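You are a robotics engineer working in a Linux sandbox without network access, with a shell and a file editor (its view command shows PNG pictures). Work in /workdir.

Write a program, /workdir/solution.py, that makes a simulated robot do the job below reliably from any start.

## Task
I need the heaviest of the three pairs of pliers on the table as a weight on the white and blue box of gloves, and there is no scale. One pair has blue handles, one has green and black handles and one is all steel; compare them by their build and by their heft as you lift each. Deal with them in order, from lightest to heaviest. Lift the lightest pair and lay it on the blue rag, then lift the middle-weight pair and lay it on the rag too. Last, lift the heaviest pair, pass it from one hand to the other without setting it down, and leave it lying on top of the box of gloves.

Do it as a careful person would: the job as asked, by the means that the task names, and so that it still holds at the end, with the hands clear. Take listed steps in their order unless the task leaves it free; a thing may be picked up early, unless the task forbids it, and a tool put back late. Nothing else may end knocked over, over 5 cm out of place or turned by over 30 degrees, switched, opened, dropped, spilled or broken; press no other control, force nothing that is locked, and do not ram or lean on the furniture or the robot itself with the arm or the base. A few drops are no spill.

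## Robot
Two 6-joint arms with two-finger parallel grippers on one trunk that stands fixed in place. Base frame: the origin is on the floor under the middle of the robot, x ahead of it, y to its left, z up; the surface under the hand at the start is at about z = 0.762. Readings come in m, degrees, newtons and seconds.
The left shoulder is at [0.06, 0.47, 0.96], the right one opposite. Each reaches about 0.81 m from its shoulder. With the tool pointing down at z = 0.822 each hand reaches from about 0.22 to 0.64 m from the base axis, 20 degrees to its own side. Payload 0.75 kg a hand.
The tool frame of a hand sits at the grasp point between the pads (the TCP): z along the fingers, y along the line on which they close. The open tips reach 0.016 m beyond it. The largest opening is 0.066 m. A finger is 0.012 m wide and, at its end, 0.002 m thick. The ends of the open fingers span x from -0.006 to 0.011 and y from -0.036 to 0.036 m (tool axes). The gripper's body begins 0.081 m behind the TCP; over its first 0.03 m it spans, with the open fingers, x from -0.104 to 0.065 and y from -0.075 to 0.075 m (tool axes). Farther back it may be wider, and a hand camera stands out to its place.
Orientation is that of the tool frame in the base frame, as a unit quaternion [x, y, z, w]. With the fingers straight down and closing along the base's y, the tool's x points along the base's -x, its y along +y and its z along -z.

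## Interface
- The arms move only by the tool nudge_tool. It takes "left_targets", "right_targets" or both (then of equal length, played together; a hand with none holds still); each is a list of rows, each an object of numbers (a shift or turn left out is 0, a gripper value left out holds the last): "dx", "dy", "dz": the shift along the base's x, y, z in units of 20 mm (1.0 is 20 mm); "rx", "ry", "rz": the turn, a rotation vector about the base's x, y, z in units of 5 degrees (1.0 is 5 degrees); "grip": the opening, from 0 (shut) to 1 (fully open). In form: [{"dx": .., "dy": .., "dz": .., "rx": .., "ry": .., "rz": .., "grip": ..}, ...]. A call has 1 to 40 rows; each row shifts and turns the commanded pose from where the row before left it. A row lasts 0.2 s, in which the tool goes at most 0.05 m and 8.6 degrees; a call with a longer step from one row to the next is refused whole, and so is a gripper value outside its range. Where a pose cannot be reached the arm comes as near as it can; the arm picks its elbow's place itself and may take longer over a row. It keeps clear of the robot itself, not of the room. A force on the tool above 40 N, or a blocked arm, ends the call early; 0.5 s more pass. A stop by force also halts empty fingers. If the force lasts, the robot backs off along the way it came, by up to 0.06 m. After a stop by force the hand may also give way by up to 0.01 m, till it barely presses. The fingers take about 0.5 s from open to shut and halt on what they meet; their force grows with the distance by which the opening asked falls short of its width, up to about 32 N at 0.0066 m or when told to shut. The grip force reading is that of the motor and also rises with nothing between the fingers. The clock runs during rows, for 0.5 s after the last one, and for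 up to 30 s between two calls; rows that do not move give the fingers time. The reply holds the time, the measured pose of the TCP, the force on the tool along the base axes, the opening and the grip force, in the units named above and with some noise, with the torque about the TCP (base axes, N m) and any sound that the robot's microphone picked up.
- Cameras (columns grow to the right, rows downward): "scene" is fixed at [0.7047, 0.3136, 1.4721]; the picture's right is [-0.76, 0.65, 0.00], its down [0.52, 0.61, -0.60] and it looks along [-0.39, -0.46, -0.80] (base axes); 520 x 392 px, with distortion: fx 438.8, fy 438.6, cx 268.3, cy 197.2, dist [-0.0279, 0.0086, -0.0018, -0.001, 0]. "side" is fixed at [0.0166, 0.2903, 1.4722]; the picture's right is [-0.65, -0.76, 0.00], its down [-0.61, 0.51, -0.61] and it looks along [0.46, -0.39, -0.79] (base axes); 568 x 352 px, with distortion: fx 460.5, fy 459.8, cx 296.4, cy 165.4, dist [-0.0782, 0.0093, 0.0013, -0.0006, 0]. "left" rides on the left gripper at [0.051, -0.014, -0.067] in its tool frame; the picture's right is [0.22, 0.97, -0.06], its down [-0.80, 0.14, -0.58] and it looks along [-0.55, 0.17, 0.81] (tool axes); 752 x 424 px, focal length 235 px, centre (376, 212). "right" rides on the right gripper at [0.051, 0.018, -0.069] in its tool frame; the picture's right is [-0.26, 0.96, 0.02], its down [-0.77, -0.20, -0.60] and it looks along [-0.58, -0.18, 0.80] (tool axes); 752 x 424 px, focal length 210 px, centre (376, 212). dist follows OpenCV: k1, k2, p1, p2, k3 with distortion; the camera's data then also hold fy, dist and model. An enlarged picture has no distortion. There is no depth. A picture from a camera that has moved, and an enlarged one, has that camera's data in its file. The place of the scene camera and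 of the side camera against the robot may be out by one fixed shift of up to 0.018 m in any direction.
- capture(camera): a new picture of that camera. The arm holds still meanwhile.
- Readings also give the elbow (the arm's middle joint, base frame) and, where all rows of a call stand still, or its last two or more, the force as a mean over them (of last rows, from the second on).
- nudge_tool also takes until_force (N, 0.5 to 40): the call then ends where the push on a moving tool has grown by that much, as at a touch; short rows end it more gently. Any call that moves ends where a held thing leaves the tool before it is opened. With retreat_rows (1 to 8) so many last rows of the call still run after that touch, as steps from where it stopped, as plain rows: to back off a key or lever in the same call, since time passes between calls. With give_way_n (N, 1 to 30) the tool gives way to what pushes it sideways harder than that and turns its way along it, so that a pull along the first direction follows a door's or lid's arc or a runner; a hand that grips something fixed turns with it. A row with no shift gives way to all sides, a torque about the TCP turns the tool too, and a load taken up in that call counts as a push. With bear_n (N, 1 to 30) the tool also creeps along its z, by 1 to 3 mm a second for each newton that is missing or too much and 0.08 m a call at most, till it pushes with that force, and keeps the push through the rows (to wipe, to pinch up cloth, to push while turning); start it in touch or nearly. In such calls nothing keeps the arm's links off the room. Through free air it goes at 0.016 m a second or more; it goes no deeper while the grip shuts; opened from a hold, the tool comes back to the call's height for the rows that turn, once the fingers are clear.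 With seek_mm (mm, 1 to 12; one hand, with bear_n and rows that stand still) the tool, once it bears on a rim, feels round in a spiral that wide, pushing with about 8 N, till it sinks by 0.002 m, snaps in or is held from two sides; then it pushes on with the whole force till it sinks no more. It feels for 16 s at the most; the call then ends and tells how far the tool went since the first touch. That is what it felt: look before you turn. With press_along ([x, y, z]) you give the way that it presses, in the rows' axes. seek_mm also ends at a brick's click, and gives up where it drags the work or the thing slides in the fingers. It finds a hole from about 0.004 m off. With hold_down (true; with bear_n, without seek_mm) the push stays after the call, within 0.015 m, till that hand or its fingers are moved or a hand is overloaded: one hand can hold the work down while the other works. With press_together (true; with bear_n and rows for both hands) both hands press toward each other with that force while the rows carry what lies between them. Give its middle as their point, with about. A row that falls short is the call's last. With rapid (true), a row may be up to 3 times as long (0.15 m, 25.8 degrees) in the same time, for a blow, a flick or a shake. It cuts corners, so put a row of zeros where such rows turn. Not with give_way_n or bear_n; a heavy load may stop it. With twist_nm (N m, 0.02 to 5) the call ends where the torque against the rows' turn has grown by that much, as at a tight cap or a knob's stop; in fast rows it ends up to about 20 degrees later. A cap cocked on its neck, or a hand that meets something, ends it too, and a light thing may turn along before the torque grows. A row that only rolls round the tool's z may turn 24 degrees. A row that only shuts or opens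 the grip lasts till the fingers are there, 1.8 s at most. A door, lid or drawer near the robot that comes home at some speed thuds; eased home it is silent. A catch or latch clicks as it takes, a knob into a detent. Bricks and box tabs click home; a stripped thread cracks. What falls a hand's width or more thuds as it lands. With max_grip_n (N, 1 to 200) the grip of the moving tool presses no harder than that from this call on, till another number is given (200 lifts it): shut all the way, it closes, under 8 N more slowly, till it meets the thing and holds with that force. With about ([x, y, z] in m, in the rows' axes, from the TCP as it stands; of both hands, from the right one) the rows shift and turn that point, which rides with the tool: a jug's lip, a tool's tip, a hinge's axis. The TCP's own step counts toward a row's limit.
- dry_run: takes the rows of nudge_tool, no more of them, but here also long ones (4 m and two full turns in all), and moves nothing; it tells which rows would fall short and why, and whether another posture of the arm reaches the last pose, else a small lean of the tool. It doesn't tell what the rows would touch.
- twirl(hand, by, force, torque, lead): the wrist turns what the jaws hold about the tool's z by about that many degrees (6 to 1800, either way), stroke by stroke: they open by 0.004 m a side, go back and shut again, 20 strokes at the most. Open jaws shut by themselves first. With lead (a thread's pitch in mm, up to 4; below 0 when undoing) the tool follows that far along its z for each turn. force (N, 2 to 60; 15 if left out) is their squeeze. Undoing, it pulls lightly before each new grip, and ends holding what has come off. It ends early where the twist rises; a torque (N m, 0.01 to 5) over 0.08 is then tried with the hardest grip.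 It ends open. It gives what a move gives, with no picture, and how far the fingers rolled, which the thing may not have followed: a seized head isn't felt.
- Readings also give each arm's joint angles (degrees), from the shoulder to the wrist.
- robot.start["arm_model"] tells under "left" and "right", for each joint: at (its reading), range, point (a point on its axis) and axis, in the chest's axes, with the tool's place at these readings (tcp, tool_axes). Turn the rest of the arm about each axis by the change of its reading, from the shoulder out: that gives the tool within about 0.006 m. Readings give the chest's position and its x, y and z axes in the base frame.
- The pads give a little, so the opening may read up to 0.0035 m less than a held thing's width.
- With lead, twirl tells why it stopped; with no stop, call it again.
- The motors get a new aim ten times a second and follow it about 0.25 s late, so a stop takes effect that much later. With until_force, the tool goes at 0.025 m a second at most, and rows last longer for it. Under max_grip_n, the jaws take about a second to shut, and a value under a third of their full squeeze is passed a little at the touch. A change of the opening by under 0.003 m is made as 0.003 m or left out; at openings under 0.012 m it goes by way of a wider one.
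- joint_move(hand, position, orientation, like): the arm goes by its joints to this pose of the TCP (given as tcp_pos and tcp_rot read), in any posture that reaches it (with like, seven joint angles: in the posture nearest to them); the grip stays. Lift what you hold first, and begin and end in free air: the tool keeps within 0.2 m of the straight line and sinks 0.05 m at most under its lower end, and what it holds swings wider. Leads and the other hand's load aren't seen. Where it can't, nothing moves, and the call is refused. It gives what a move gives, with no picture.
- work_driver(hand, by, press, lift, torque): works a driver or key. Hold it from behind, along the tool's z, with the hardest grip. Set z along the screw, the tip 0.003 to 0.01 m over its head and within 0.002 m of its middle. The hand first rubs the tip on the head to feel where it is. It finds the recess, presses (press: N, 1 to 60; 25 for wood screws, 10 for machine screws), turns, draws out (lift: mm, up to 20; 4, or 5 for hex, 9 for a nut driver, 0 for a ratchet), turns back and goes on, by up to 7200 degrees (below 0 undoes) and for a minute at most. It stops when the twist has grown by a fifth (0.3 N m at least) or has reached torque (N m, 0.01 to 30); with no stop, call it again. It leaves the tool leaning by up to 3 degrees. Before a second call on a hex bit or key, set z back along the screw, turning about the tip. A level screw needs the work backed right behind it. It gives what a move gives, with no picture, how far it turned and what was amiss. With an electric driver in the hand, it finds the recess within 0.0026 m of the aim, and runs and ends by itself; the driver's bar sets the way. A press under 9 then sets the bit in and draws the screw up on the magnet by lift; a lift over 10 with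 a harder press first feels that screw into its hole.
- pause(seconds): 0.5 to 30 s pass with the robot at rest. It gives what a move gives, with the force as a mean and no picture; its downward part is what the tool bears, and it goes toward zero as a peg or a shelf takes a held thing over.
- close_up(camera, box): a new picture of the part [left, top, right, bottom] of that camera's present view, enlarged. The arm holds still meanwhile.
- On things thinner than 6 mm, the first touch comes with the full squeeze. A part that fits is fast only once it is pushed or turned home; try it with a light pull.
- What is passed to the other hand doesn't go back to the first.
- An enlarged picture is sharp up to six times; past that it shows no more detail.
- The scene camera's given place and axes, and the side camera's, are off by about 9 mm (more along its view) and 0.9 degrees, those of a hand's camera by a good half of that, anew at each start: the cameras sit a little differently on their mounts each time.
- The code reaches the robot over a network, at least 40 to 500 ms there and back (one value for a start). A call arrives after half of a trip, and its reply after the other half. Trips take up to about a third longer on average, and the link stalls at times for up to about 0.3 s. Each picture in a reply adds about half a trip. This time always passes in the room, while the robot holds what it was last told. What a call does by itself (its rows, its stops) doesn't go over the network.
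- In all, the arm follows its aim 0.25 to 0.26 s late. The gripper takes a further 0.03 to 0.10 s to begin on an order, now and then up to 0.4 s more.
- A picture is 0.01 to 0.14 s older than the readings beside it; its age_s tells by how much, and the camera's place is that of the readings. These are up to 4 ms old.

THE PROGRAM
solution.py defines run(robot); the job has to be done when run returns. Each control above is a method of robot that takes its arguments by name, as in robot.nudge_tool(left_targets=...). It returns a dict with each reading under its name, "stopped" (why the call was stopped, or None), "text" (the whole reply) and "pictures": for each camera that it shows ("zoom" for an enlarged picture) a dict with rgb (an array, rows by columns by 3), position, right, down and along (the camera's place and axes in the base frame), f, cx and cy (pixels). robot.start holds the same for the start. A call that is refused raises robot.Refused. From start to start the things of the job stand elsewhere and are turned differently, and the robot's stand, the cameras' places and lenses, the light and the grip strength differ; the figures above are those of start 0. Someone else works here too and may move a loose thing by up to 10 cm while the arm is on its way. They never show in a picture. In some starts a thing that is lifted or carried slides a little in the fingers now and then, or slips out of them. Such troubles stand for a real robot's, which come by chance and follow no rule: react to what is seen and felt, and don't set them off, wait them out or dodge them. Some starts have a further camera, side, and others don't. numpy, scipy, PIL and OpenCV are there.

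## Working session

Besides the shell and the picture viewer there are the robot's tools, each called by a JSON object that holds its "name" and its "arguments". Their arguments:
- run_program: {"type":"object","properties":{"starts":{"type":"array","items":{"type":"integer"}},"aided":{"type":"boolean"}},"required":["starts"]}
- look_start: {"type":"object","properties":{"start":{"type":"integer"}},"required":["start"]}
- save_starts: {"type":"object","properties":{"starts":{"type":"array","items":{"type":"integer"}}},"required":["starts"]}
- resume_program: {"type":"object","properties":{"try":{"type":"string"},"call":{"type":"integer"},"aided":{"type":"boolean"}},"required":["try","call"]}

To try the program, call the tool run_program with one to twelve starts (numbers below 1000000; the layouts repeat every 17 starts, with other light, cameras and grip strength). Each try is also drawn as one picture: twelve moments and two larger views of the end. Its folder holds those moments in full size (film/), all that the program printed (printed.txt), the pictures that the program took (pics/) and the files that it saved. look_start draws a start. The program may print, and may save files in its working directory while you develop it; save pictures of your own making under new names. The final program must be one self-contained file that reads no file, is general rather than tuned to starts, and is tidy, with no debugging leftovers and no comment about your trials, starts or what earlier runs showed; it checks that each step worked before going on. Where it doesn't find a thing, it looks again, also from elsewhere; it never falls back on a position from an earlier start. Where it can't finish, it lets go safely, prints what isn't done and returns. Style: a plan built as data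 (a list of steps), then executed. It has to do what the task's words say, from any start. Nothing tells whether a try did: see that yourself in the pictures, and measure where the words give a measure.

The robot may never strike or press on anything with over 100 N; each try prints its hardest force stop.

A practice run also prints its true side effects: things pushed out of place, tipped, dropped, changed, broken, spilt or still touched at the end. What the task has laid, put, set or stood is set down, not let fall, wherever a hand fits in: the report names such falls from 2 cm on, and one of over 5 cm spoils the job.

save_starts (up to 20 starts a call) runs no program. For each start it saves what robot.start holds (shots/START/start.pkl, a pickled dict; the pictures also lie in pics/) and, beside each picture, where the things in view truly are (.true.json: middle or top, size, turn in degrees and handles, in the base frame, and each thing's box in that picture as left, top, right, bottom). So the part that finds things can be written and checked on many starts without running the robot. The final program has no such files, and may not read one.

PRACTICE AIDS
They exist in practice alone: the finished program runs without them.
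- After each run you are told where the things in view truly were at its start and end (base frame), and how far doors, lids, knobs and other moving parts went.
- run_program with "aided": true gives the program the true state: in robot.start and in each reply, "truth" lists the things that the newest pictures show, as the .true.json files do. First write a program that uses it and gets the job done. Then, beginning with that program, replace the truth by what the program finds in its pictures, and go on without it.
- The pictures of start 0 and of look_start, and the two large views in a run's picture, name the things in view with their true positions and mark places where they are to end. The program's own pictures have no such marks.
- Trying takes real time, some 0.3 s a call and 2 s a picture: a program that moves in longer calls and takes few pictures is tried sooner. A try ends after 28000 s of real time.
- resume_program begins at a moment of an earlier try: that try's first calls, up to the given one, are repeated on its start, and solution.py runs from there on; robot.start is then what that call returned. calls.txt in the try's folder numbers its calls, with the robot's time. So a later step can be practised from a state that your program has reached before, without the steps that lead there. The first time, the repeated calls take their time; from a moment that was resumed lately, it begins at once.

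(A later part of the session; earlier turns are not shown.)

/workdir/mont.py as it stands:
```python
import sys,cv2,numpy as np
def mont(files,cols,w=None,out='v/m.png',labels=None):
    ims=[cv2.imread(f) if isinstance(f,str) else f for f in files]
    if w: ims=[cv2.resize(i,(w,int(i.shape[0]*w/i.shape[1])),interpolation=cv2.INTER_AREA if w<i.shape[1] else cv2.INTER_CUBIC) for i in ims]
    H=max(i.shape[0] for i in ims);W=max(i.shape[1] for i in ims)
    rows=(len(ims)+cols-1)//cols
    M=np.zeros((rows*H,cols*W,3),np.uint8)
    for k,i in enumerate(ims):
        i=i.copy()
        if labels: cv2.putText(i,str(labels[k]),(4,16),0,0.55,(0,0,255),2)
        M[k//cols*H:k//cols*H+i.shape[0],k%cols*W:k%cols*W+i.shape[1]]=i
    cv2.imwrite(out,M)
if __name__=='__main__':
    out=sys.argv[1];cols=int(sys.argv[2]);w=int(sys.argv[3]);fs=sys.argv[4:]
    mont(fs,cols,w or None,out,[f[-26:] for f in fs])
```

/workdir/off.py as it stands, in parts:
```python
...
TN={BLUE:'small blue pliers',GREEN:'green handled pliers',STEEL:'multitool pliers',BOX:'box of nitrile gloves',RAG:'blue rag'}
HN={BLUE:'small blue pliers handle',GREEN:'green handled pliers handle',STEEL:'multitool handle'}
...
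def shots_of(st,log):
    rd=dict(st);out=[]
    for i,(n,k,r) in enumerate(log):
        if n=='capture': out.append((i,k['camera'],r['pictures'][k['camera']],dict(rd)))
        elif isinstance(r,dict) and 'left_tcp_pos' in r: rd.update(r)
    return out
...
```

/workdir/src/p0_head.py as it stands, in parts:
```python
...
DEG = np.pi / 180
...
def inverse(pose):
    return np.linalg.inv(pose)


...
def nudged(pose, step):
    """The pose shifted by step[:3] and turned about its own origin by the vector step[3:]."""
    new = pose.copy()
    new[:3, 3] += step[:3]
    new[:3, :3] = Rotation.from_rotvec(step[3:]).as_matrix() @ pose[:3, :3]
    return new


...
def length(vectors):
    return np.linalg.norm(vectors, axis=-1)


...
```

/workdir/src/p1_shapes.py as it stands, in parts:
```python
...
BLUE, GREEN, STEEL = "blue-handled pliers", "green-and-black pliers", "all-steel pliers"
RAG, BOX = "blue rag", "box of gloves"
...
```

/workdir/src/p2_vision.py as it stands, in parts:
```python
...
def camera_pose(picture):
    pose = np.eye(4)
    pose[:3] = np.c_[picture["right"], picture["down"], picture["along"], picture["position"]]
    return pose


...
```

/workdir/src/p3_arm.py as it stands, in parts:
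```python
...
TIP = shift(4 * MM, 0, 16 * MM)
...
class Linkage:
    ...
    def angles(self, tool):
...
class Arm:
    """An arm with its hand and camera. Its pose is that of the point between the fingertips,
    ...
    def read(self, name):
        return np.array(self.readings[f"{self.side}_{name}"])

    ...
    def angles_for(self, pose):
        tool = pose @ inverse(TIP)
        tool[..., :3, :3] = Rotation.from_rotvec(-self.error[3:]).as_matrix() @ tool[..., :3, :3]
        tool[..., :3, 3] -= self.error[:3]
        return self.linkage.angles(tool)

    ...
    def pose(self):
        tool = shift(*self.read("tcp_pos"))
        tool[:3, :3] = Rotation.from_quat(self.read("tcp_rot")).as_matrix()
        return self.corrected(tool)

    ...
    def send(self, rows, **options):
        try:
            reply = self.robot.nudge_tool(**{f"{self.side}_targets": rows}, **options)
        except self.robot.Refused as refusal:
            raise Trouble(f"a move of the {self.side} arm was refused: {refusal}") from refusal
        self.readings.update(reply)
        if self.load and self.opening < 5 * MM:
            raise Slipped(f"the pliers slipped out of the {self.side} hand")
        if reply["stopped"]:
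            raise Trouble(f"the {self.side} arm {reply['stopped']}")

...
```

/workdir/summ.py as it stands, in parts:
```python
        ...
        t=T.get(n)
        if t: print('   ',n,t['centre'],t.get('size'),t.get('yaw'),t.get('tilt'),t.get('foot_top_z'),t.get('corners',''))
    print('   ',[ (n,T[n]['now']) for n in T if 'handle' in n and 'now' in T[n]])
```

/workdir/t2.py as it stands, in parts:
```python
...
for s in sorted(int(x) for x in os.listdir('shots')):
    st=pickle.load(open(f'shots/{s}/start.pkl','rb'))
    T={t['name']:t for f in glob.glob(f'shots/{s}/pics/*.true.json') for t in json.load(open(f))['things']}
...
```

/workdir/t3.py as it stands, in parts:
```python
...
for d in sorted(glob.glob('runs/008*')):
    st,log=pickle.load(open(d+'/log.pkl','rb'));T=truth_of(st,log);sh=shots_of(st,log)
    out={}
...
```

View /workdir/v/m.png

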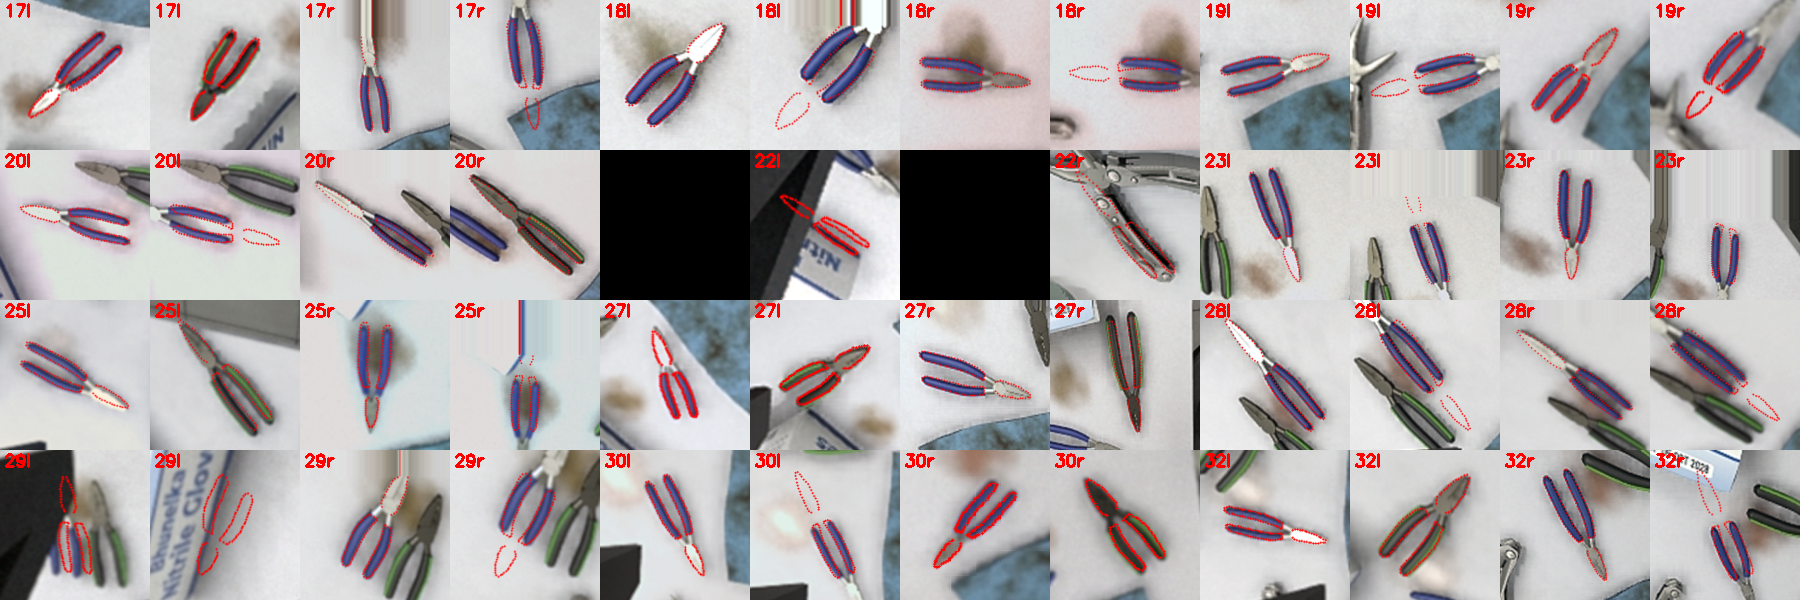

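```bash
cd /workdir && python3 t4.py GREEN 3; cp v/m.png v/m1.png; python3 t4.py STEEL 3; cp v/m.png v/m2.png;  python3 t4.py BOX; cp v/m.png v/m3.png; python3 -c "
from mont import mont
mont(['v/m1.png','v/m2.png','v/m3.png'],1)"
```

```text
17 l err [ 4 23] z 7 yaw 1 sz 0.97 m 1.36 sh 1.0 [0.87 0.85 0.01 0.51] | 0.99 [0.76 0.58 0.01 0.  ]
17 r NONE | 1.46 [1.14 0.79 0.01 0.  ]
18 l NONE | 1.31 [1.16 0.38 0.01 0.  ]
18 r err [2 6] z -4 yaw 1 sz 0.99 m 1.76 sh 0.8 [1.16 1.   0.   0.67] | 1.20 [1.01 0.54 0.05 0.  ]
19 l NONE | 1.36 [1.08 0.68 0.   0.  ]
19 r NONE | 1.30 [1.01 0.75 0.01 0.  ]
20 l err [0 5] z -5 yaw -1 sz 1.00 m 1.59 sh 1.0 [0.99 0.96 0.   0.72] | 1.15 [0.62 0.92 0.04 0.62]
20 r err [ -2 -11] z 3 yaw -1 sz 0.96 m 1.62 sh 1.0 [0.97 0.99 0.   0.82] | 1.24 [0.92 0.8  0.   0.  ]
22 l err [7 0] z -10 yaw 1 sz 1.01 m 1.34 sh 0.9 [0.84 0.99 0.18 0.62] | 1.03 [0.53 0.96 0.14 0.58]
22 r NONE | 0.89 [0.65 0.61 0.01 0.  ]
23 l err [-6 14] z 4 yaw -1 sz 0.95 m 1.58 sh 1.0 [1.02 0.77 0.01 0.85] | 1.39 [0.9  0.76 0.09 0.74]
23 r err [-4 -2] z 5 yaw 0 sz 0.99 m 1.75 sh 1.0 [1.08 0.95 0.   0.97] | 1.37 [1.06 0.79 0.   0.  ]
25 l err [ 4 16] z 5 yaw 0 sz 0.96 m 1.40 sh 1.0 [0.85 0.92 0.04 0.65] | 1.05 [0.57 0.89 0.06 0.5 ]
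25 r err [ 0 -2] z -1 yaw 1 sz 0.98 m 1.66 sh 0.9 [1.02 0.93 0.05 0.95] | 1.21 [0.93 0.71 0.01 0.  ]
27 l err [2 0] z 2 yaw 2 sz 1.04 m 1.61 sh 1.0 [1.08 0.91 0.1  0.69] | 1.40 [0.87 0.89 0.08 0.66]
27 r err [1 4] z -2 yaw -1 sz 1.00 m 1.74 sh 1.0 [1.08 1.   0.05 0.94] | 1.47 [0.94 0.97 0.17 0.7 ]
28 l err [-2  1] z 5 yaw 0 sz 1.03 m 1.62 sh 1.0 [0.98 0.94 0.02 0.9 ] | 1.50 [1.21 0.76 0.02 0.  ]
28 r err [-5 -5] z -1 yaw -1 sz 1.00 m 1.53 sh 1.0 [0.98 0.97 0.1  0.68] | 1.31 [1.   0.96 0.18 0.  ]
29 l err [ 5 -6] z -7 yaw -1 sz 1.03 m 1.11 sh 1.0 [0.75 0.7  0.15 0.45] | 0.89 [0.58 0.66 0.17 0.4 ]
29 r err [-2 -2] z -13 yaw 0 sz 0.97 m 1.60 sh 1.0 [1.   0.96 0.06 0.76] | 1.21 [0.69 0.88 0.09 0.68]
30 l err [-3  8] z 1 yaw 0 sz 0.97 m 1.78 sh 1.0 [1.12 0.96 0.   0.93] | 1.26 [0.67 0.93 0.04 0.78]
30 r err [-9  2] z 3 yaw -1 sz 0.97 m 1.64 sh 1.0 [1.06 0.99 0.05 0.7 ] | 1.29 [0.97 0.82 0.01 0.  ]
32 l err [-1  4] z -5 yaw -1 sz 1.01 m 1.70 sh 1.0 [1.11 0.84 0.01 0.87] | 1.43 [1.14 0.72 0.   0.  ]
32 r err [-4  6] z 1 yaw 0 sz 1.01 m 1.67 sh 1.0 [1.04 1.   0.13 0.93] | 1.57 [1.22 0.91 0.04 0.  ]
17 l err [-3 14] z 0 yaw 10 sz 0.93 m 0.67 sh 1.0 [0.56 0.75] | 0.47 [0.4  0.45]
17 r err [-3  0] z -1 yaw 7 sz 0.96 m 0.68 sh 1.0 [0.58 0.63] | 0.44 [0.4  0.28]
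18 l NONE | 0.31 [0.29 0.17]
18 r err [-6 12] z -6 yaw 14 sz 0.96 m 0.69 sh 1.0 [0.59 0.66] | 0.43 [ 0.43 -0.  ]
19 l err [-7  9] z -1 yaw 6 sz 0.95 m 0.76 sh 1.0 [0.67 0.54] | 0.45 [0.41 0.26]
19 r err [-13 -15] z 3 yaw 7 sz 0.93 m 0.66 sh 1.0 [0.54 0.8 ] | 0.48 [0.45 0.24]
20 l err [1 3] z -4 yaw 10 sz 1.00 m 0.70 sh 1.0 [0.62 0.58] | 0.55 [0.49 0.37]
20 r err [-15 -12] z -5 yaw 15 sz 0.96 m 0.67 sh 1.0 [0.61 0.45] | 0.46 [0.42 0.29]
22 l err [ 2 12] z 0 yaw 9 sz 0.97 m 0.72 sh 1.0 [0.63 0.63] | 0.39 [0.36 0.19]
22 r err [-3 -5] z 0 yaw 12 sz 0.95 m 0.86 sh 1.0 [0.75 0.73] | 0.45 [0.36 0.61]
23 l err [-11  10] z -2 yaw 10 sz 0.96 m 0.71 sh 1.0 [0.61 0.66] | 0.49 [0.45 0.26]
23 r err [-3 -3] z -1 yaw 5 sz 0.96 m 0.84 sh 1.0 [0.71 0.88]
25 l err [-16  22] z 3 yaw 15 sz 0.97 m 0.68 sh 1.0 [0.62 0.37] | 0.59 [0.53 0.4 ]
25 r err [-10  -1] z 0 yaw 7 sz 0.96 m 0.64 sh 1.0 [0.55 0.55] | 0.46 [0.43 0.23]
27 l err [7 0] z 2 yaw 15 sz 0.98 m 0.70 sh 1.0 [0.57 0.87] | 0.54 [0.49 0.31]
27 r err [-6  7] z -5 yaw 12 sz 0.94 m 0.70 sh 1.0 [0.64 0.38] | 0.48 [0.45 0.23]
28 l err [1 2] z 1 yaw 7 sz 0.98 m 0.76 sh 0.7 [0.67 0.6 ] | 0.47 [0.4  0.48]
28 r err [ -9 -11] z -5 yaw 14 sz 0.94 m 0.69 sh 1.0 [0.64 0.37] | 0.48 [0.44 0.28]
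29 l err [ 9 -2] z -4 yaw 6 sz 0.99 m 0.77 sh 1.0 [0.63 0.89] | 0.42 [0.36 0.44]
29 r err [-26 -16] z 1 yaw 11 sz 0.96 m 0.54 sh 1.0 [0.48 0.38] | 0.51 [0.48 0.24]
30 l err [-10   6] z 1 yaw 7 sz 0.96 m 0.71 sh 1.0 [0.6  0.73] | 0.38 [0.31 0.44]
30 r err [-11   1] z -5 yaw 5 sz 0.98 m 0.55 sh 1.0 [0.43 0.79] | 0.50 [0.46 0.31]
32 l err [-2  1] z -2 yaw 3 sz 0.99 m 0.67 sh 0.7 [0.6  0.47] | 0.51 [0.44 0.46]
32 r err [-2 10] z -3 yaw 6 sz 0.99 m 0.77 sh 1.0 [0.66 0.73] | 0.48 [0.41 0.45]
17 l err [ 3 30] z 3 yaw 0 sz 0.94 m 0.69 sh 1.0 [0.62 0.09 0.   0.  ] | 0.36 [0.39 0.   0.   0.07]
17 r err [-4  2] z 7 yaw 1 sz 0.95 m 1.23 sh 0.8 [0.91 0.4  0.   0.  ] | 0.49 [0.52 0.   0.   0.07]
18 l err [-11   1] z 5 yaw -1 sz 1.00 m 1.40 sh 0.9 [1.  0.5 0.  0. ] | 0.56 [0.48 0.15 0.02 0.05]
18 r err [7 5] z -1 yaw 0 sz 0.99 m 1.11 sh 1.0 [0.93 0.23 0.   0.  ] | 0.39 [0.33 0.08 0.   0.  ]
19 l err [ 1 16] z -7 yaw 0 sz 0.98 m 1.09 sh 0.9 [0.85 0.3  0.   0.  ] | 0.43 [0.26 0.22 0.   0.02]
19 r err [-4 -4] z -8 yaw 0 sz 0.97 m 1.09 sh 0.9 [0.8  0.36 0.   0.  ]
20 l err [-4  8] z -4 yaw -1 sz 0.98 m 1.23 sh 1.0 [0.98 0.32 0.   0.  ] | 0.68 [0.57 0.22 0.04 0.05]
20 r err [-3 -1] z -7 yaw 0 sz 0.96 m 1.22 sh 1.0 [0.85 0.47 0.   0.  ] | 0.44 [0.24 0.49 0.18 0.09]
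22 l err [9 0] z 0 yaw 2 sz 1.00 m 1.29 sh 1.0 [0.97 0.4  0.   0.  ] | 0.59 [0.41 0.29 0.03 0.06]
22 r err [-13  -3] z 1 yaw 0 sz 0.99 m 1.31 sh 0.9 [0.9  0.51 0.   0.  ] | 0.53 [0.5  0.06 0.01 0.02]
23 l err [-8 15] z -3 yaw 0 sz 0.97 m 1.32 sh 0.8 [0.96 0.45 0.   0.  ] | 0.54 [0.5  0.11 0.05 0.01]
23 r err [-2  1] z -3 yaw 1 sz 0.99 m 1.13 sh 0.9 [0.77 0.46 0.   0.  ] | 0.49 [0.51 0.   0.   0.03]
25 l err [ 4 11] z -11 yaw 1 sz 0.98 m 1.18 sh 1.0 [0.86 0.41 0.   0.  ] | 0.43 [0.23 0.34 0.03 0.08]
25 r err [-5  3] z -2 yaw 1 sz 0.98 m 1.06 sh 0.8 [0.76 0.38 0.   0.  ] | 0.63 [0.4  0.55 0.23 0.05]
27 l err [2 5] z 0 yaw 0 sz 0.98 m 0.88 sh 1.0 [0.81 0.12 0.03 0.  ] | 0.50 [0.51 0.1  0.08 0.04]
27 r err [-7  3] z -10 yaw -1 sz 1.01 m 1.34 sh 0.9 [0.93 0.52 0.   0.  ] | 0.76 [0.64 0.17 0.   0.01]
28 l err [ 3 -9] z -11 yaw 1 sz 1.03 m 1.27 sh 1.0 [1.03 0.31 0.   0.  ] | 0.44 [0.34 0.24 0.1  0.02]
28 r err [ 1 -1] z -3 yaw 0 sz 0.98 m 1.20 sh 1.0 [0.86 0.42 0.   0.  ] | 0.53 [0.5  0.06 0.02 0.  ]
29 l err [ 1 -6] z -4 yaw 2 sz 0.99 m 0.80 sh 1.0 [0.67 0.17 0.01 0.  ] | 0.54 [0.46 0.11 0.01 0.01]
29 r err [-1 -1] z 5 yaw -1 sz 0.94 m 0.93 sh 1.0 [0.67 0.33 0.   0.  ] | 0.31 [0.24 0.11 0.01 0.02]
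30 l err [-4 11] z -6 yaw 1 sz 0.98 m 1.24 sh 0.9 [0.91 0.41 0.   0.  ] | 0.51 [0.38 0.22 0.03 0.04]
30 r err [-1  8] z -15 yaw 0 sz 1.04 m 1.07 sh 1.0 [0.78 0.37 0.   0.  ] | 0.69 [0.6  0.17 0.05 0.01]
32 l err [-4  6] z -5 yaw -1 sz 1.00 m 1.34 sh 1.0 [0.95 0.48 0.   0.  ] | 0.57 [0.5  0.13 0.03 0.03]
32 r err [0 6] z -8 yaw 0 sz 1.02 m 1.13 sh 0.9 [0.86 0.34 0.   0.  ] | 0.25 [0.28 0.   0.   0.07]
```

View /workdir/v/m.png

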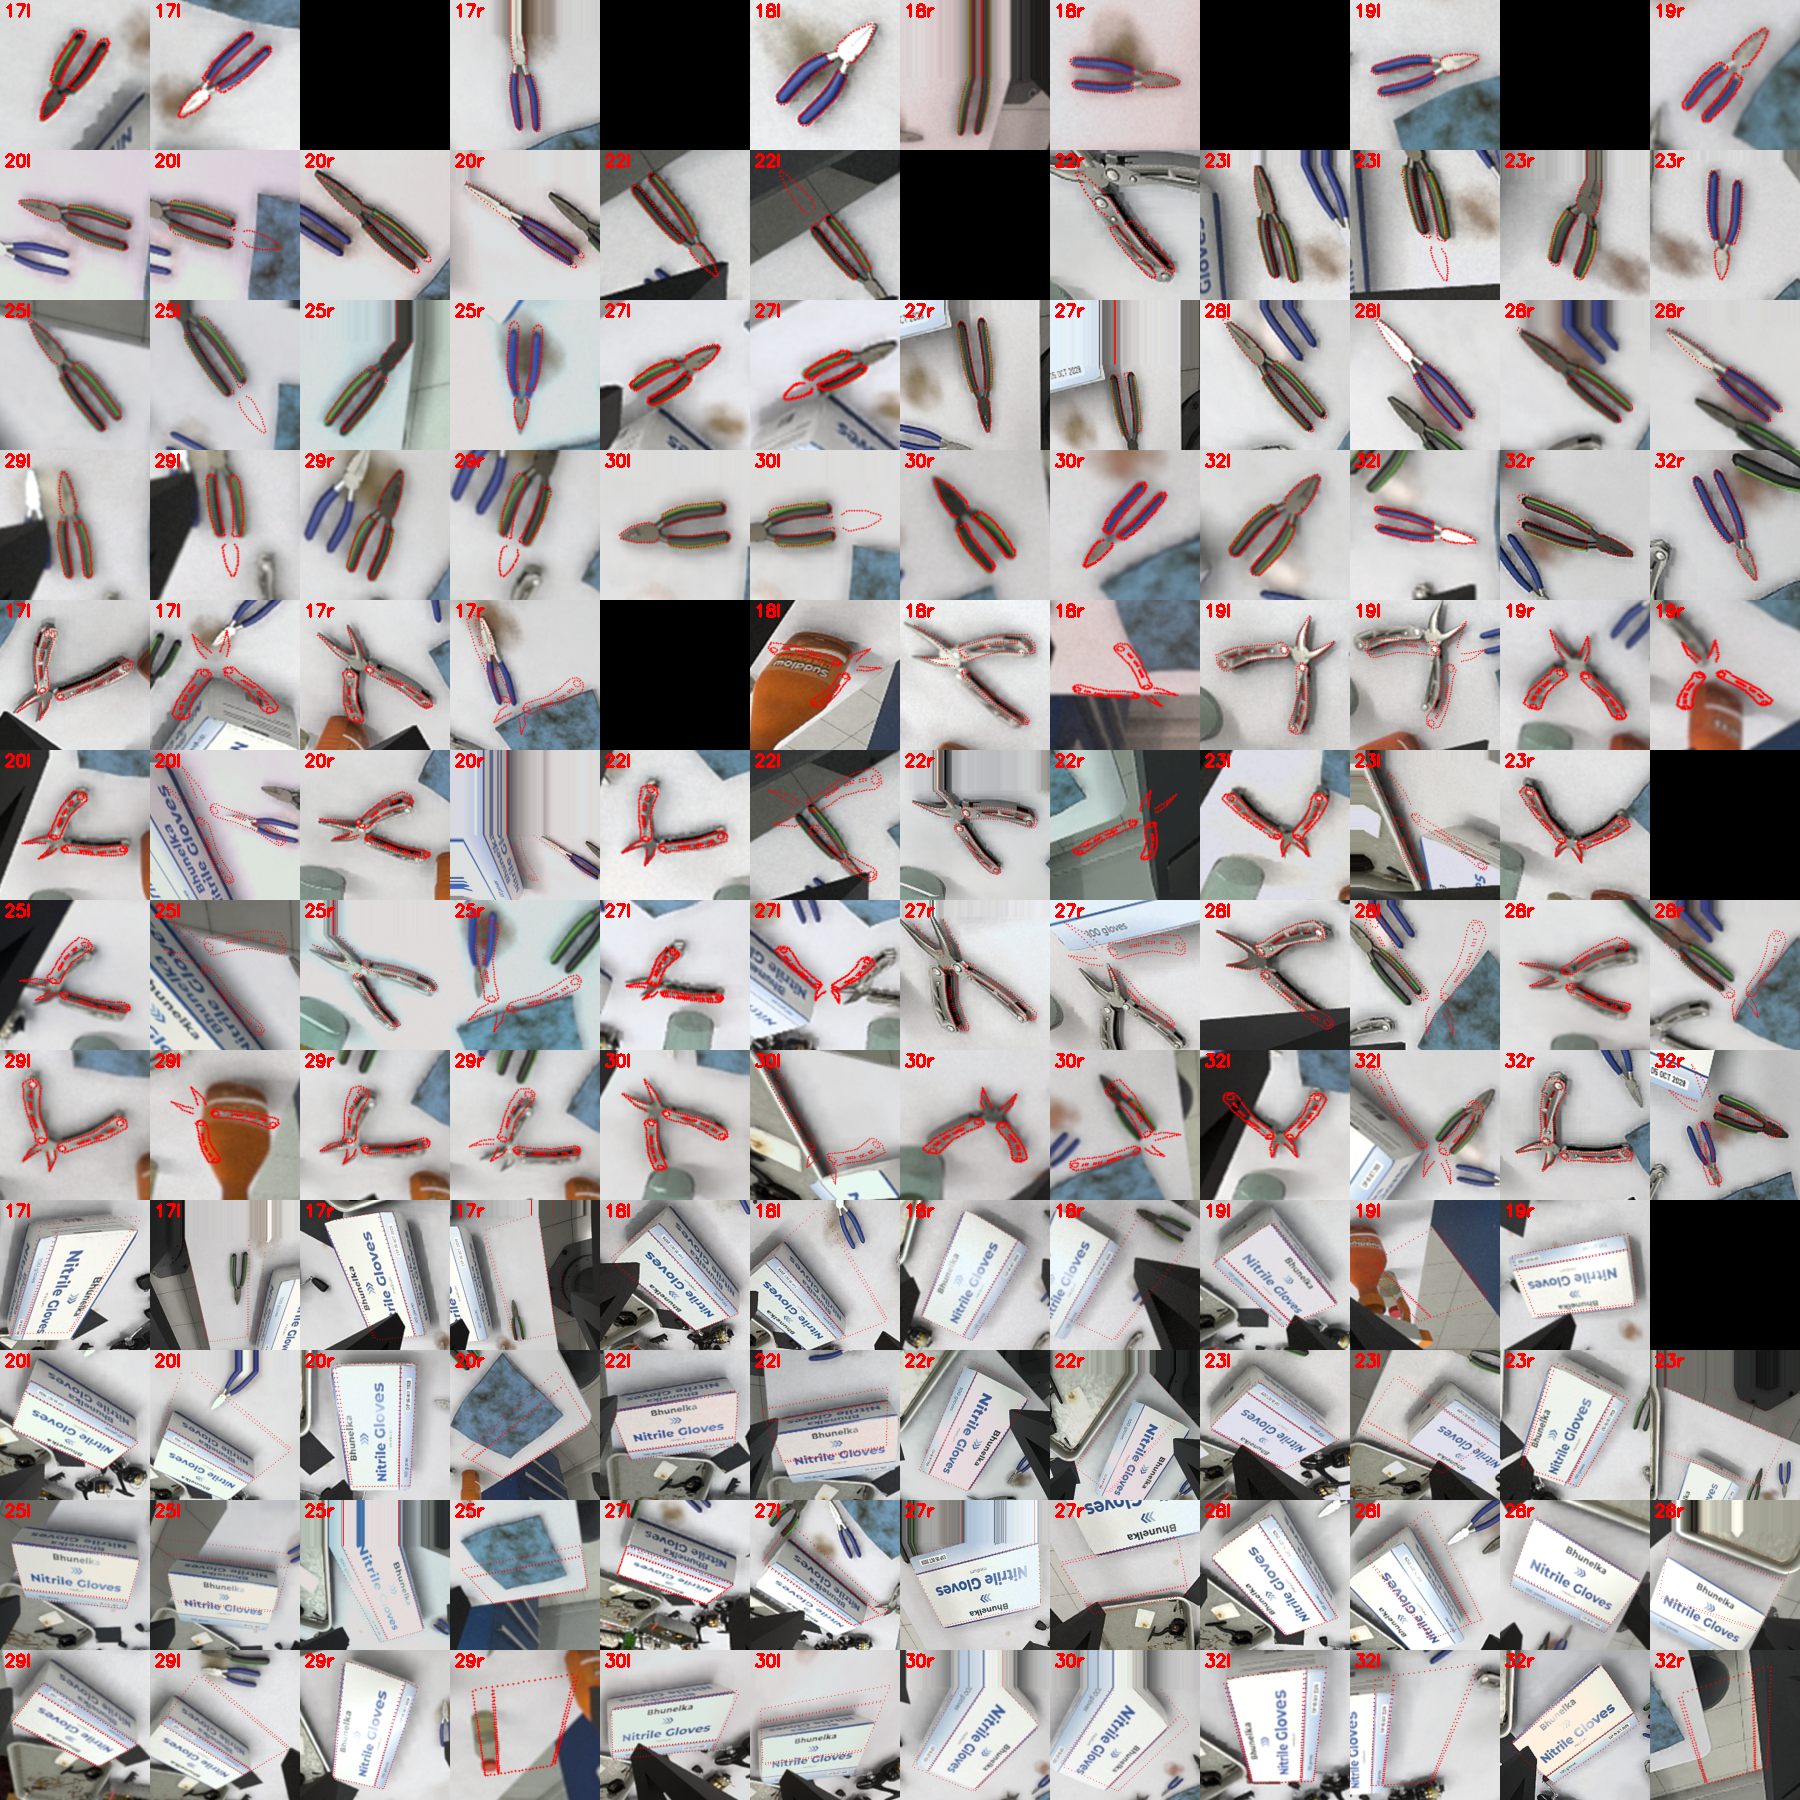

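```bash
cd /workdir && cat > t5.py <<'E'
exec(open('off.py').read())
import collections
D=collections.defaultdict(list)
for s in range(17):
    T={t['name']:t for k in (s,s+17) for f in glob.glob(f'shots/{k}/pics/*.true.json') for t in json.load(open(f))['things']}
    b=T[TN[BOX]];z0=b['foot_top_z'][0]
    for n,t in T.items():
        if 'foot_top_z' in t and t['foot_top_z'][1]-z0>.035: D[n].append((t['foot_top_z'][1]-z0,*t['centre'][:2],length(np.subtract(t['centre'],b['centre'])[:2]),length(np.subtract(t['centre'],T[TN[STEEL]]['centre'])[:2])))
    st=pickle.load(open(f'shots/{s}/start.pkl','rb'))
    print(s,[np.round(T[TN[n]]['centre'][:2],2).tolist() for n in (RAG,BLUE,GREEN,STEEL,BOX)],T[TN[STEEL]]['yaw'],T.get(HN[STEEL],{}).get('axis'),np.array(st['pictures']['scene']['position']))
for n,v in D.items(): v=np.array(v);print(n,len(v),'min',v.min(0),'max',v.max(0))
a=Arm(types.SimpleNamespace(start=st),'left',dict(st));print(a.linkage.low/DEG,a.linkage.high/DEG)
E
python3 t5.py
```

```text
0 [[0.41, 0.18], [0.44, 0.04], [0.37, -0.06], [0.56, 0.12], [0.48, -0.16]] 77.0 [0.0, 0.0, 1.0] [0.7  0.31 1.47]
1 [[0.39, 0.15], [0.39, -0.02], [0.28, -0.06], [0.56, 0.02], [0.44, -0.19]] 139.0 [0.0, 0.0, 1.0] [0.91 0.18 1.35]
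2 [[0.35, 0.21], [0.4, 0.11], [0.29, -0.05], [0.52, 0.13], [0.46, -0.11]] 24.0 [0.0, 0.0, 1.0] [-0.19  0.47  1.35]
3 [[0.44, 0.18], [0.44, -0.03], [0.4, 0.03], [0.62, 0.09], [0.49, -0.18]] 118.0 [0.0, 0.0, 1.0] [ 0.88 -0.33  1.43]
4 [[0.37, 0.17], [0.39, 0.0], [0.27, -0.02], [0.52, 0.09], [0.41, -0.18]] 2.0 [0.0, 0.0, 1.0] [-0.01  0.31  1.5 ]
5 [[0.33, 0.27], [0.34, 0.07], [0.26, 0.12], [0.46, 0.1], [0.37, -0.09]] 107.0 [0.0, 0.0, 1.0] [0.71 0.01 1.53]
6 [[0.46, 0.22], [0.4, 0.06], [0.44, -0.01], [0.63, 0.1], [0.52, -0.14]] -167.0 [0.0, 0.0, 1.0] [ 1.03 -0.08  1.35]
7 [[0.4, 0.19], [0.41, 0.03], [0.3, 0.01], [0.6, 0.13], [0.42, -0.15]] 86.0 [0.0, 0.0, 1.0] [ 0.98 -0.07  1.33]
8 [[0.4, 0.22], [0.42, 0.06], [0.31, 0.05], [0.59, -0.0], [0.36, -0.13]] 105.0 [0.0, 0.0, 1.0] [0.69 0.49 1.38]
9 [[0.41, 0.18], [0.39, 0.04], [0.33, 0.02], [0.58, 0.1], [0.5, -0.14]] 122.0 [0.0, 0.0, 1.0] [0.33 0.62 1.3 ]
10 [[0.43, -0.11], [0.42, -0.23], [0.35, -0.28], [0.59, -0.26], [0.47, -0.39]] 75.0 [0.0, 0.0, 1.0] [0.63 0.49 1.7 ]
11 [[0.44, 0.2], [0.42, 0.0], [0.46, 0.04], [0.57, 0.04], [0.43, -0.16]] 108.0 [0.0, 0.0, 1.0] [ 0.8  -0.48  1.32]
12 [[0.44, 0.16], [0.47, -0.04], [0.47, -0.0], [0.61, 0.06], [0.44, -0.19]] 152.0 [0.0, 0.0, 1.0] [ 0.94 -0.49  1.3 ]
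13 [[0.42, 0.38], [0.46, 0.26], [0.36, 0.22], [0.58, 0.3], [0.52, 0.03]] 37.0 [0.0, 0.0, 1.0] [0.58 0.71 1.49]
14 [[0.41, 0.17], [0.42, 0.01], [0.32, 0.02], [0.56, 0.08], [0.39, -0.14]] -92.0 [0.0, 0.0, 1.0] [0.89 0.22 1.34]
15 [[0.39, 0.18], [0.42, 0.03], [0.34, 0.01], [0.55, 0.06], [0.44, -0.17]] -180.0 [0.0, 0.0, 1.0] [0.82 0.35 1.35]
16 [[0.37, 0.26], [0.32, 0.14], [0.31, 0.07], [0.48, 0.14], [0.4, -0.06]] -3.0 [0.0, 0.0, 1.0] [-0.06  0.38  1.5 ]
box of nitrile gloves 17 min [ 0.07  0.36 -0.39  0.    0.18] max [0.07 0.53 0.03 0.   0.33]
cleaner spray 13 min [0.22 0.6  0.19 0.4  0.13] max [0.22 0.69 0.46 0.53 0.33]
oil bottle cap 3 min [0.1  0.73 0.18 0.45 0.21] max [0.1  0.79 0.32 0.52 0.28]
black reel 4 min [ 0.1   0.61 -0.52  0.21  0.28] max [ 0.1   0.66 -0.2   0.3   0.39]
jar lid 7 min [0.1  0.64 0.04 0.33 0.14] max [0.1  0.77 0.31 0.44 0.24]
waste oil jar 2 min [0.1  0.68 0.13 0.33 0.16] max [0.1  0.74 0.14 0.36 0.16]
[-174.99 -182.78   18.   -174.98    8.   -175.05] [175.01  -8.78 166.78 175.02 125.95 174.95]
```

```bash
cd /workdir && cat > t6.py <<'E'
exec(open('off.py').read())
for d in sorted(glob.glob(sys.argv[1]))[:int(sys.argv[2])]:
    st,log=pickle.load(open(d+'/log.pkl','rb'))
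    for side in ('left','right'):
        rd=dict(st);a=Arm(types.SimpleNamespace(start=st),side,rd)
        cmd=a.pose@inverse(TIP);R=[]
        for n,k,r in log:
            if n!='nudge_tool' or side+'_targets' not in k: continue
            qs=[a.linkage.angles(cmd)]
            for row in k[side+'_targets']:
                cmd=nudged(cmd,np.array([row.get(x,0) for x in('dx','dy','dz','rx','ry','rz')])*np.repeat([.02,5*DEG],3));qs.append(a.linkage.angles(cmd))
            q0=a.angles_for(a.pose);rd.update(r);q=a.angles_for(a.pose)
            R.append(np.r_[(qs[-1]-qs[max(0,len(qs)-6)]),q-q0,qs[-1]-q]/DEG)
        R=np.array(R)
        if len(sys.argv)>3: print(R[:,6:])
        o=''
        for j in range(6):
            up=R[(R[:,j]>.7)&(R[:,6+j]>.5),12+j];dn=R[(R[:,j]<-.7)&(R[:,6+j]<-.5),12+j]
            o+=' | %5.2f±%.2f %5.2f±%.2f'%(np.median(up) if len(up) else 0,up.std() if len(up) else 0,np.median(dn) if len(dn) else 0,dn.std() if len(dn) else 0)
        print(d[-2:],side[0],o)
E
python3 t6.py 'runs/008*' 12; python3 t6.py 'runs/008*' 1 v | head -16
```

```text
17 l  | -0.18±0.07 -0.70±0.17 | -0.86±0.64 -1.62±0.96 |  1.06±0.56  0.98±1.11 |  1.07±0.27  0.78±0.02 | -1.52±0.83 -0.74±0.26 | -0.34±0.22 -0.81±0.38
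17 r  |  0.72±0.13  0.35±0.17 |  0.12±0.69 -1.34±0.95 |  2.05±0.87  1.37±0.59 | -1.48±0.05 -1.71±0.23 | -1.39±0.39 -2.15±0.54 |  1.02±0.14  0.24±0.20
18 l  |  0.04±0.28 -0.27±0.43 |  0.41±0.53 -1.31±0.55 |  0.88±0.36  0.18±0.55 |  1.42±0.53 -0.52±0.14 | -0.40±0.46 -0.46±0.62 |  0.38±0.31 -0.29±0.47
18 r  |  0.75±0.09  0.32±0.20 |  0.06±0.44 -1.36±0.74 |  1.53±0.48  0.53±0.35 | -1.12±0.02 -1.57±0.03 | -0.32±0.28 -1.25±0.52 |  0.78±0.44  0.10±0.28
19 l  |  0.24±0.46  0.06±0.47 |  0.46±0.35 -1.50±0.51 |  1.16±0.19 -0.00±0.47 |  0.23±0.62 -0.89±0.52 | -0.20±0.24 -0.79±0.25 |  0.81±0.63  0.87±0.58
19 r  |  0.73±0.21  0.33±0.31 |  0.88±0.40 -1.29±0.64 |  1.36±0.56 -0.05±1.03 | -1.10±0.18 -1.31±0.15 | -0.75±0.82 -1.22±0.54 |  1.08±0.28  0.53±0.44
20 l  |  0.26±0.19 -0.32±0.16 |  0.14±0.35 -1.86±0.68 |  1.36±0.31  0.02±0.38 |  0.00±0.00  0.75±0.28 | -0.22±0.24 -0.60±0.26 |  0.11±0.25 -0.51±0.29
20 r  |  0.73±0.13  0.14±0.18 |  0.21±0.31 -1.40±0.71 |  1.64±0.53  0.32±0.43 | -0.71±0.33 -1.43±0.11 | -0.42±0.34 -1.01±0.33 |  1.40±0.27  0.07±0.30
22 l  |  0.03±0.24 -0.45±0.20 | -0.00±0.24 -1.11±0.63 |  0.91±0.16  0.04±0.33 |  0.00±0.00  0.00±0.00 | -0.09±0.26 -0.55±0.06 | -0.06±0.17 -0.55±0.26
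22 r  |  0.84±0.06  0.37±0.28 | -0.12±0.59 -2.14±0.90 |  2.62±0.90  1.54±0.39 | -1.28±0.15 -1.85±0.27 | -1.97±0.52 -2.44±0.51 |  1.27±0.38  0.39±0.31
23 l  |  0.22±0.24 -0.30±0.25 |  0.46±0.38 -1.62±0.65 |  1.11±0.38 -0.34±0.58 |  0.92±0.00  0.94±0.12 | -0.59±0.59 -0.61±0.22 |  0.00±0.20 -0.20±0.31
23 r  |  0.64±0.12  0.20±0.20 |  0.36±0.33 -1.79±0.68 |  1.56±0.33  0.04±0.35 | -0.97±0.45 -1.27±0.22 |  0.05±0.18 -1.25±0.28 |  1.15±0.10  0.45±0.40
25 l  | -0.01±0.22 -0.13±0.19 |  0.31±0.29 -1.29±0.44 |  0.82±0.19 -0.10±0.21 |  0.84±0.00  0.00±0.00 | -0.12±0.08 -0.38±0.10 |  0.03±0.13 -0.25±0.01
25 r  |  0.93±0.25  0.46±0.30 |  0.19±0.28 -1.46±0.59 |  1.33±0.41  0.19±0.20 | -1.20±0.10 -1.47±0.31 | -0.20±0.34 -1.46±0.62 |  1.09±0.34  0.58±0.43
27 l  | -0.45±0.06 -0.80±0.10 | -0.64±0.79 -3.47±1.16 |  3.17±1.11  2.60±1.28 |  1.53±0.16  1.27±0.11 | -2.24±0.86 -2.47±0.51 | -0.41±0.50 -0.93±0.32
27 r  |  0.32±0.22 -0.09±0.30 |  0.43±0.19 -1.59±0.68 |  0.72±0.23 -0.82±0.28 |  1.05±0.00 -0.12±0.08 |  0.41±0.27 -0.57±0.27 |  0.34±0.27 -0.11±0.29
28 l  |  0.19±0.33 -0.09±0.29 |  0.43±0.21 -1.76±0.54 |  1.08±0.23 -0.29±0.25 |  0.00±0.00  0.00±0.00 | -0.22±0.18 -0.57±0.33 |  0.16±0.43  0.07±0.15
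28 r  |  0.58±0.10  0.16±0.19 |  0.48±0.26 -1.35±1.39 |  1.54±1.52 -0.08±0.33 | -0.64±0.21 -1.17±0.13 | -0.52±1.27 -0.96±0.45 |  0.97±0.29  0.27±0.33
29 l  | -0.28±0.27 -0.16±0.01 |  0.53±0.62 -1.99±0.79 |  1.26±0.50 -0.41±0.92 |  0.98±0.30  0.71±0.16 | -0.13±1.02 -0.30±0.32 |  0.07±0.17 -0.43±0.26
29 r  |  0.69±0.23  0.10±0.22 |  0.35±0.36 -1.35±0.45 |  1.21±0.26  0.10±0.41 | -0.66±0.76 -1.62±0.41 |  0.02±0.35 -0.99±0.26 |  1.32±0.48  0.48±0.40
30 l  |  0.01±0.21 -0.14±0.24 |  0.26±0.30 -1.37±0.51 |  0.77±0.15 -0.35±0.18 |  0.00±0.00  0.00±0.00 |  0.18±0.06 -0.16±0.18 |  0.05±0.20 -0.22±0.22
30 r  |  0.94±0.30  0.52±0.41 | -0.34±0.75 -1.78±0.89 |  1.75±1.03  1.91±0.56 | -1.24±0.24 -1.69±0.39 | -1.34±0.66 -2.47±1.10 |  1.21±0.38  0.41±0.57
32 l  |  0.04±0.33 -0.29±0.30 |  0.70±0.23 -1.24±0.27 |  0.61±0.36 -0.69±0.17 |  0.56±0.04  0.80±0.39 | -0.43±0.43 -0.26±0.27 | -0.09±0.33 -0.30±0.29
32 r  |  0.84±0.14  0.34±0.20 |  0.02±0.47 -1.26±0.70 |  1.78±0.68  0.60±0.62 | -1.13±0.30 -1.73±0.07 | -0.38±0.22 -1.68±0.65 |  1.29±0.31  0.20±0.37
[[  0.21   0.09  -1.05  -0.24   1.16  22.49  -0.1   -0.18  -0.2    0.26   0.02   0.12]
 [  0.86  -0.01  -5.06  -0.88   4.69  68.57  -0.54  -0.6    0.85   0.98  -1.1   -0.29]
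 [ -3.2   -1.2    2.61   0.27  -0.23  -2.86  -0.92  -1.99   1.59   1.17  -1.72  -1.04]
 [ -7.79  -7.1    7.89   1.2   -2.66  -8.06  -0.86  -1.44   1.02   1.23  -1.29  -1.1 ]
 [  7.06  -0.03   0.06   0.09  -0.06   7.05  -0.19  -1.47   1.13   0.81  -1.41  -0.44]
 [ 13.41   0.07  -0.08  -0.73   0.12  13.28  -0.23  -1.37   1.24   0.78  -1.63  -0.4 ]
 [  0.19   3.05  -5.5   -1.47   0.6    0.05  -0.34  -0.35   0.78   0.78  -1.34  -0.28]
 [  0.29  21.67 -30.92  -7.25   5.46   0.79  -0.34  -0.74   1.11   0.73  -1.7   -0.09]
 [ -5.12   2.21  -3.64  -0.42   1.79   0.1   -0.54  -0.98   1.43   0.91  -1.81   0.18]
 [-21.54   8.78 -15.07  -0.86   7.49   1.69  -0.55  -2.08   3.45   0.97  -2.72   0.2 ]
 [  2.16  -1.52   4.5    0.48  -1.3   -3.75  -0.14  -3.36   2.44   1.3   -1.87   0.05]
 [ 20.92 -25.4   28.99   7.67  -3.78 -30.26  -0.3   -1.81   1.1    1.07  -0.81  -0.67]
 [ 20.67 -25.3   33.59   5.5   -6.79 -31.04  -0.08  -0.62   0.8    0.6   -0.63  -0.74]
 [  4.04  -3.58   6.12  -0.04  -2.17  -4.7   -0.17  -0.47   0.91   0.59  -0.67  -0.89]]
17 l  | -0.18±0.07 -0.70±0.17 | -0.86±0.64 -1.62±0.96 |  1.06±0.56  0.98±1.11 |  1.07±0.27  0.78±0.02 | -1.52±0.83 -0.74±0.26 | -0.34±0.22 -0.81±0.38
[[ -3.49  -2.03   3.59  -0.12  -0.42  -3.49   0.01  -1.21  -0.04   0.11   0.05   0.02]
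```

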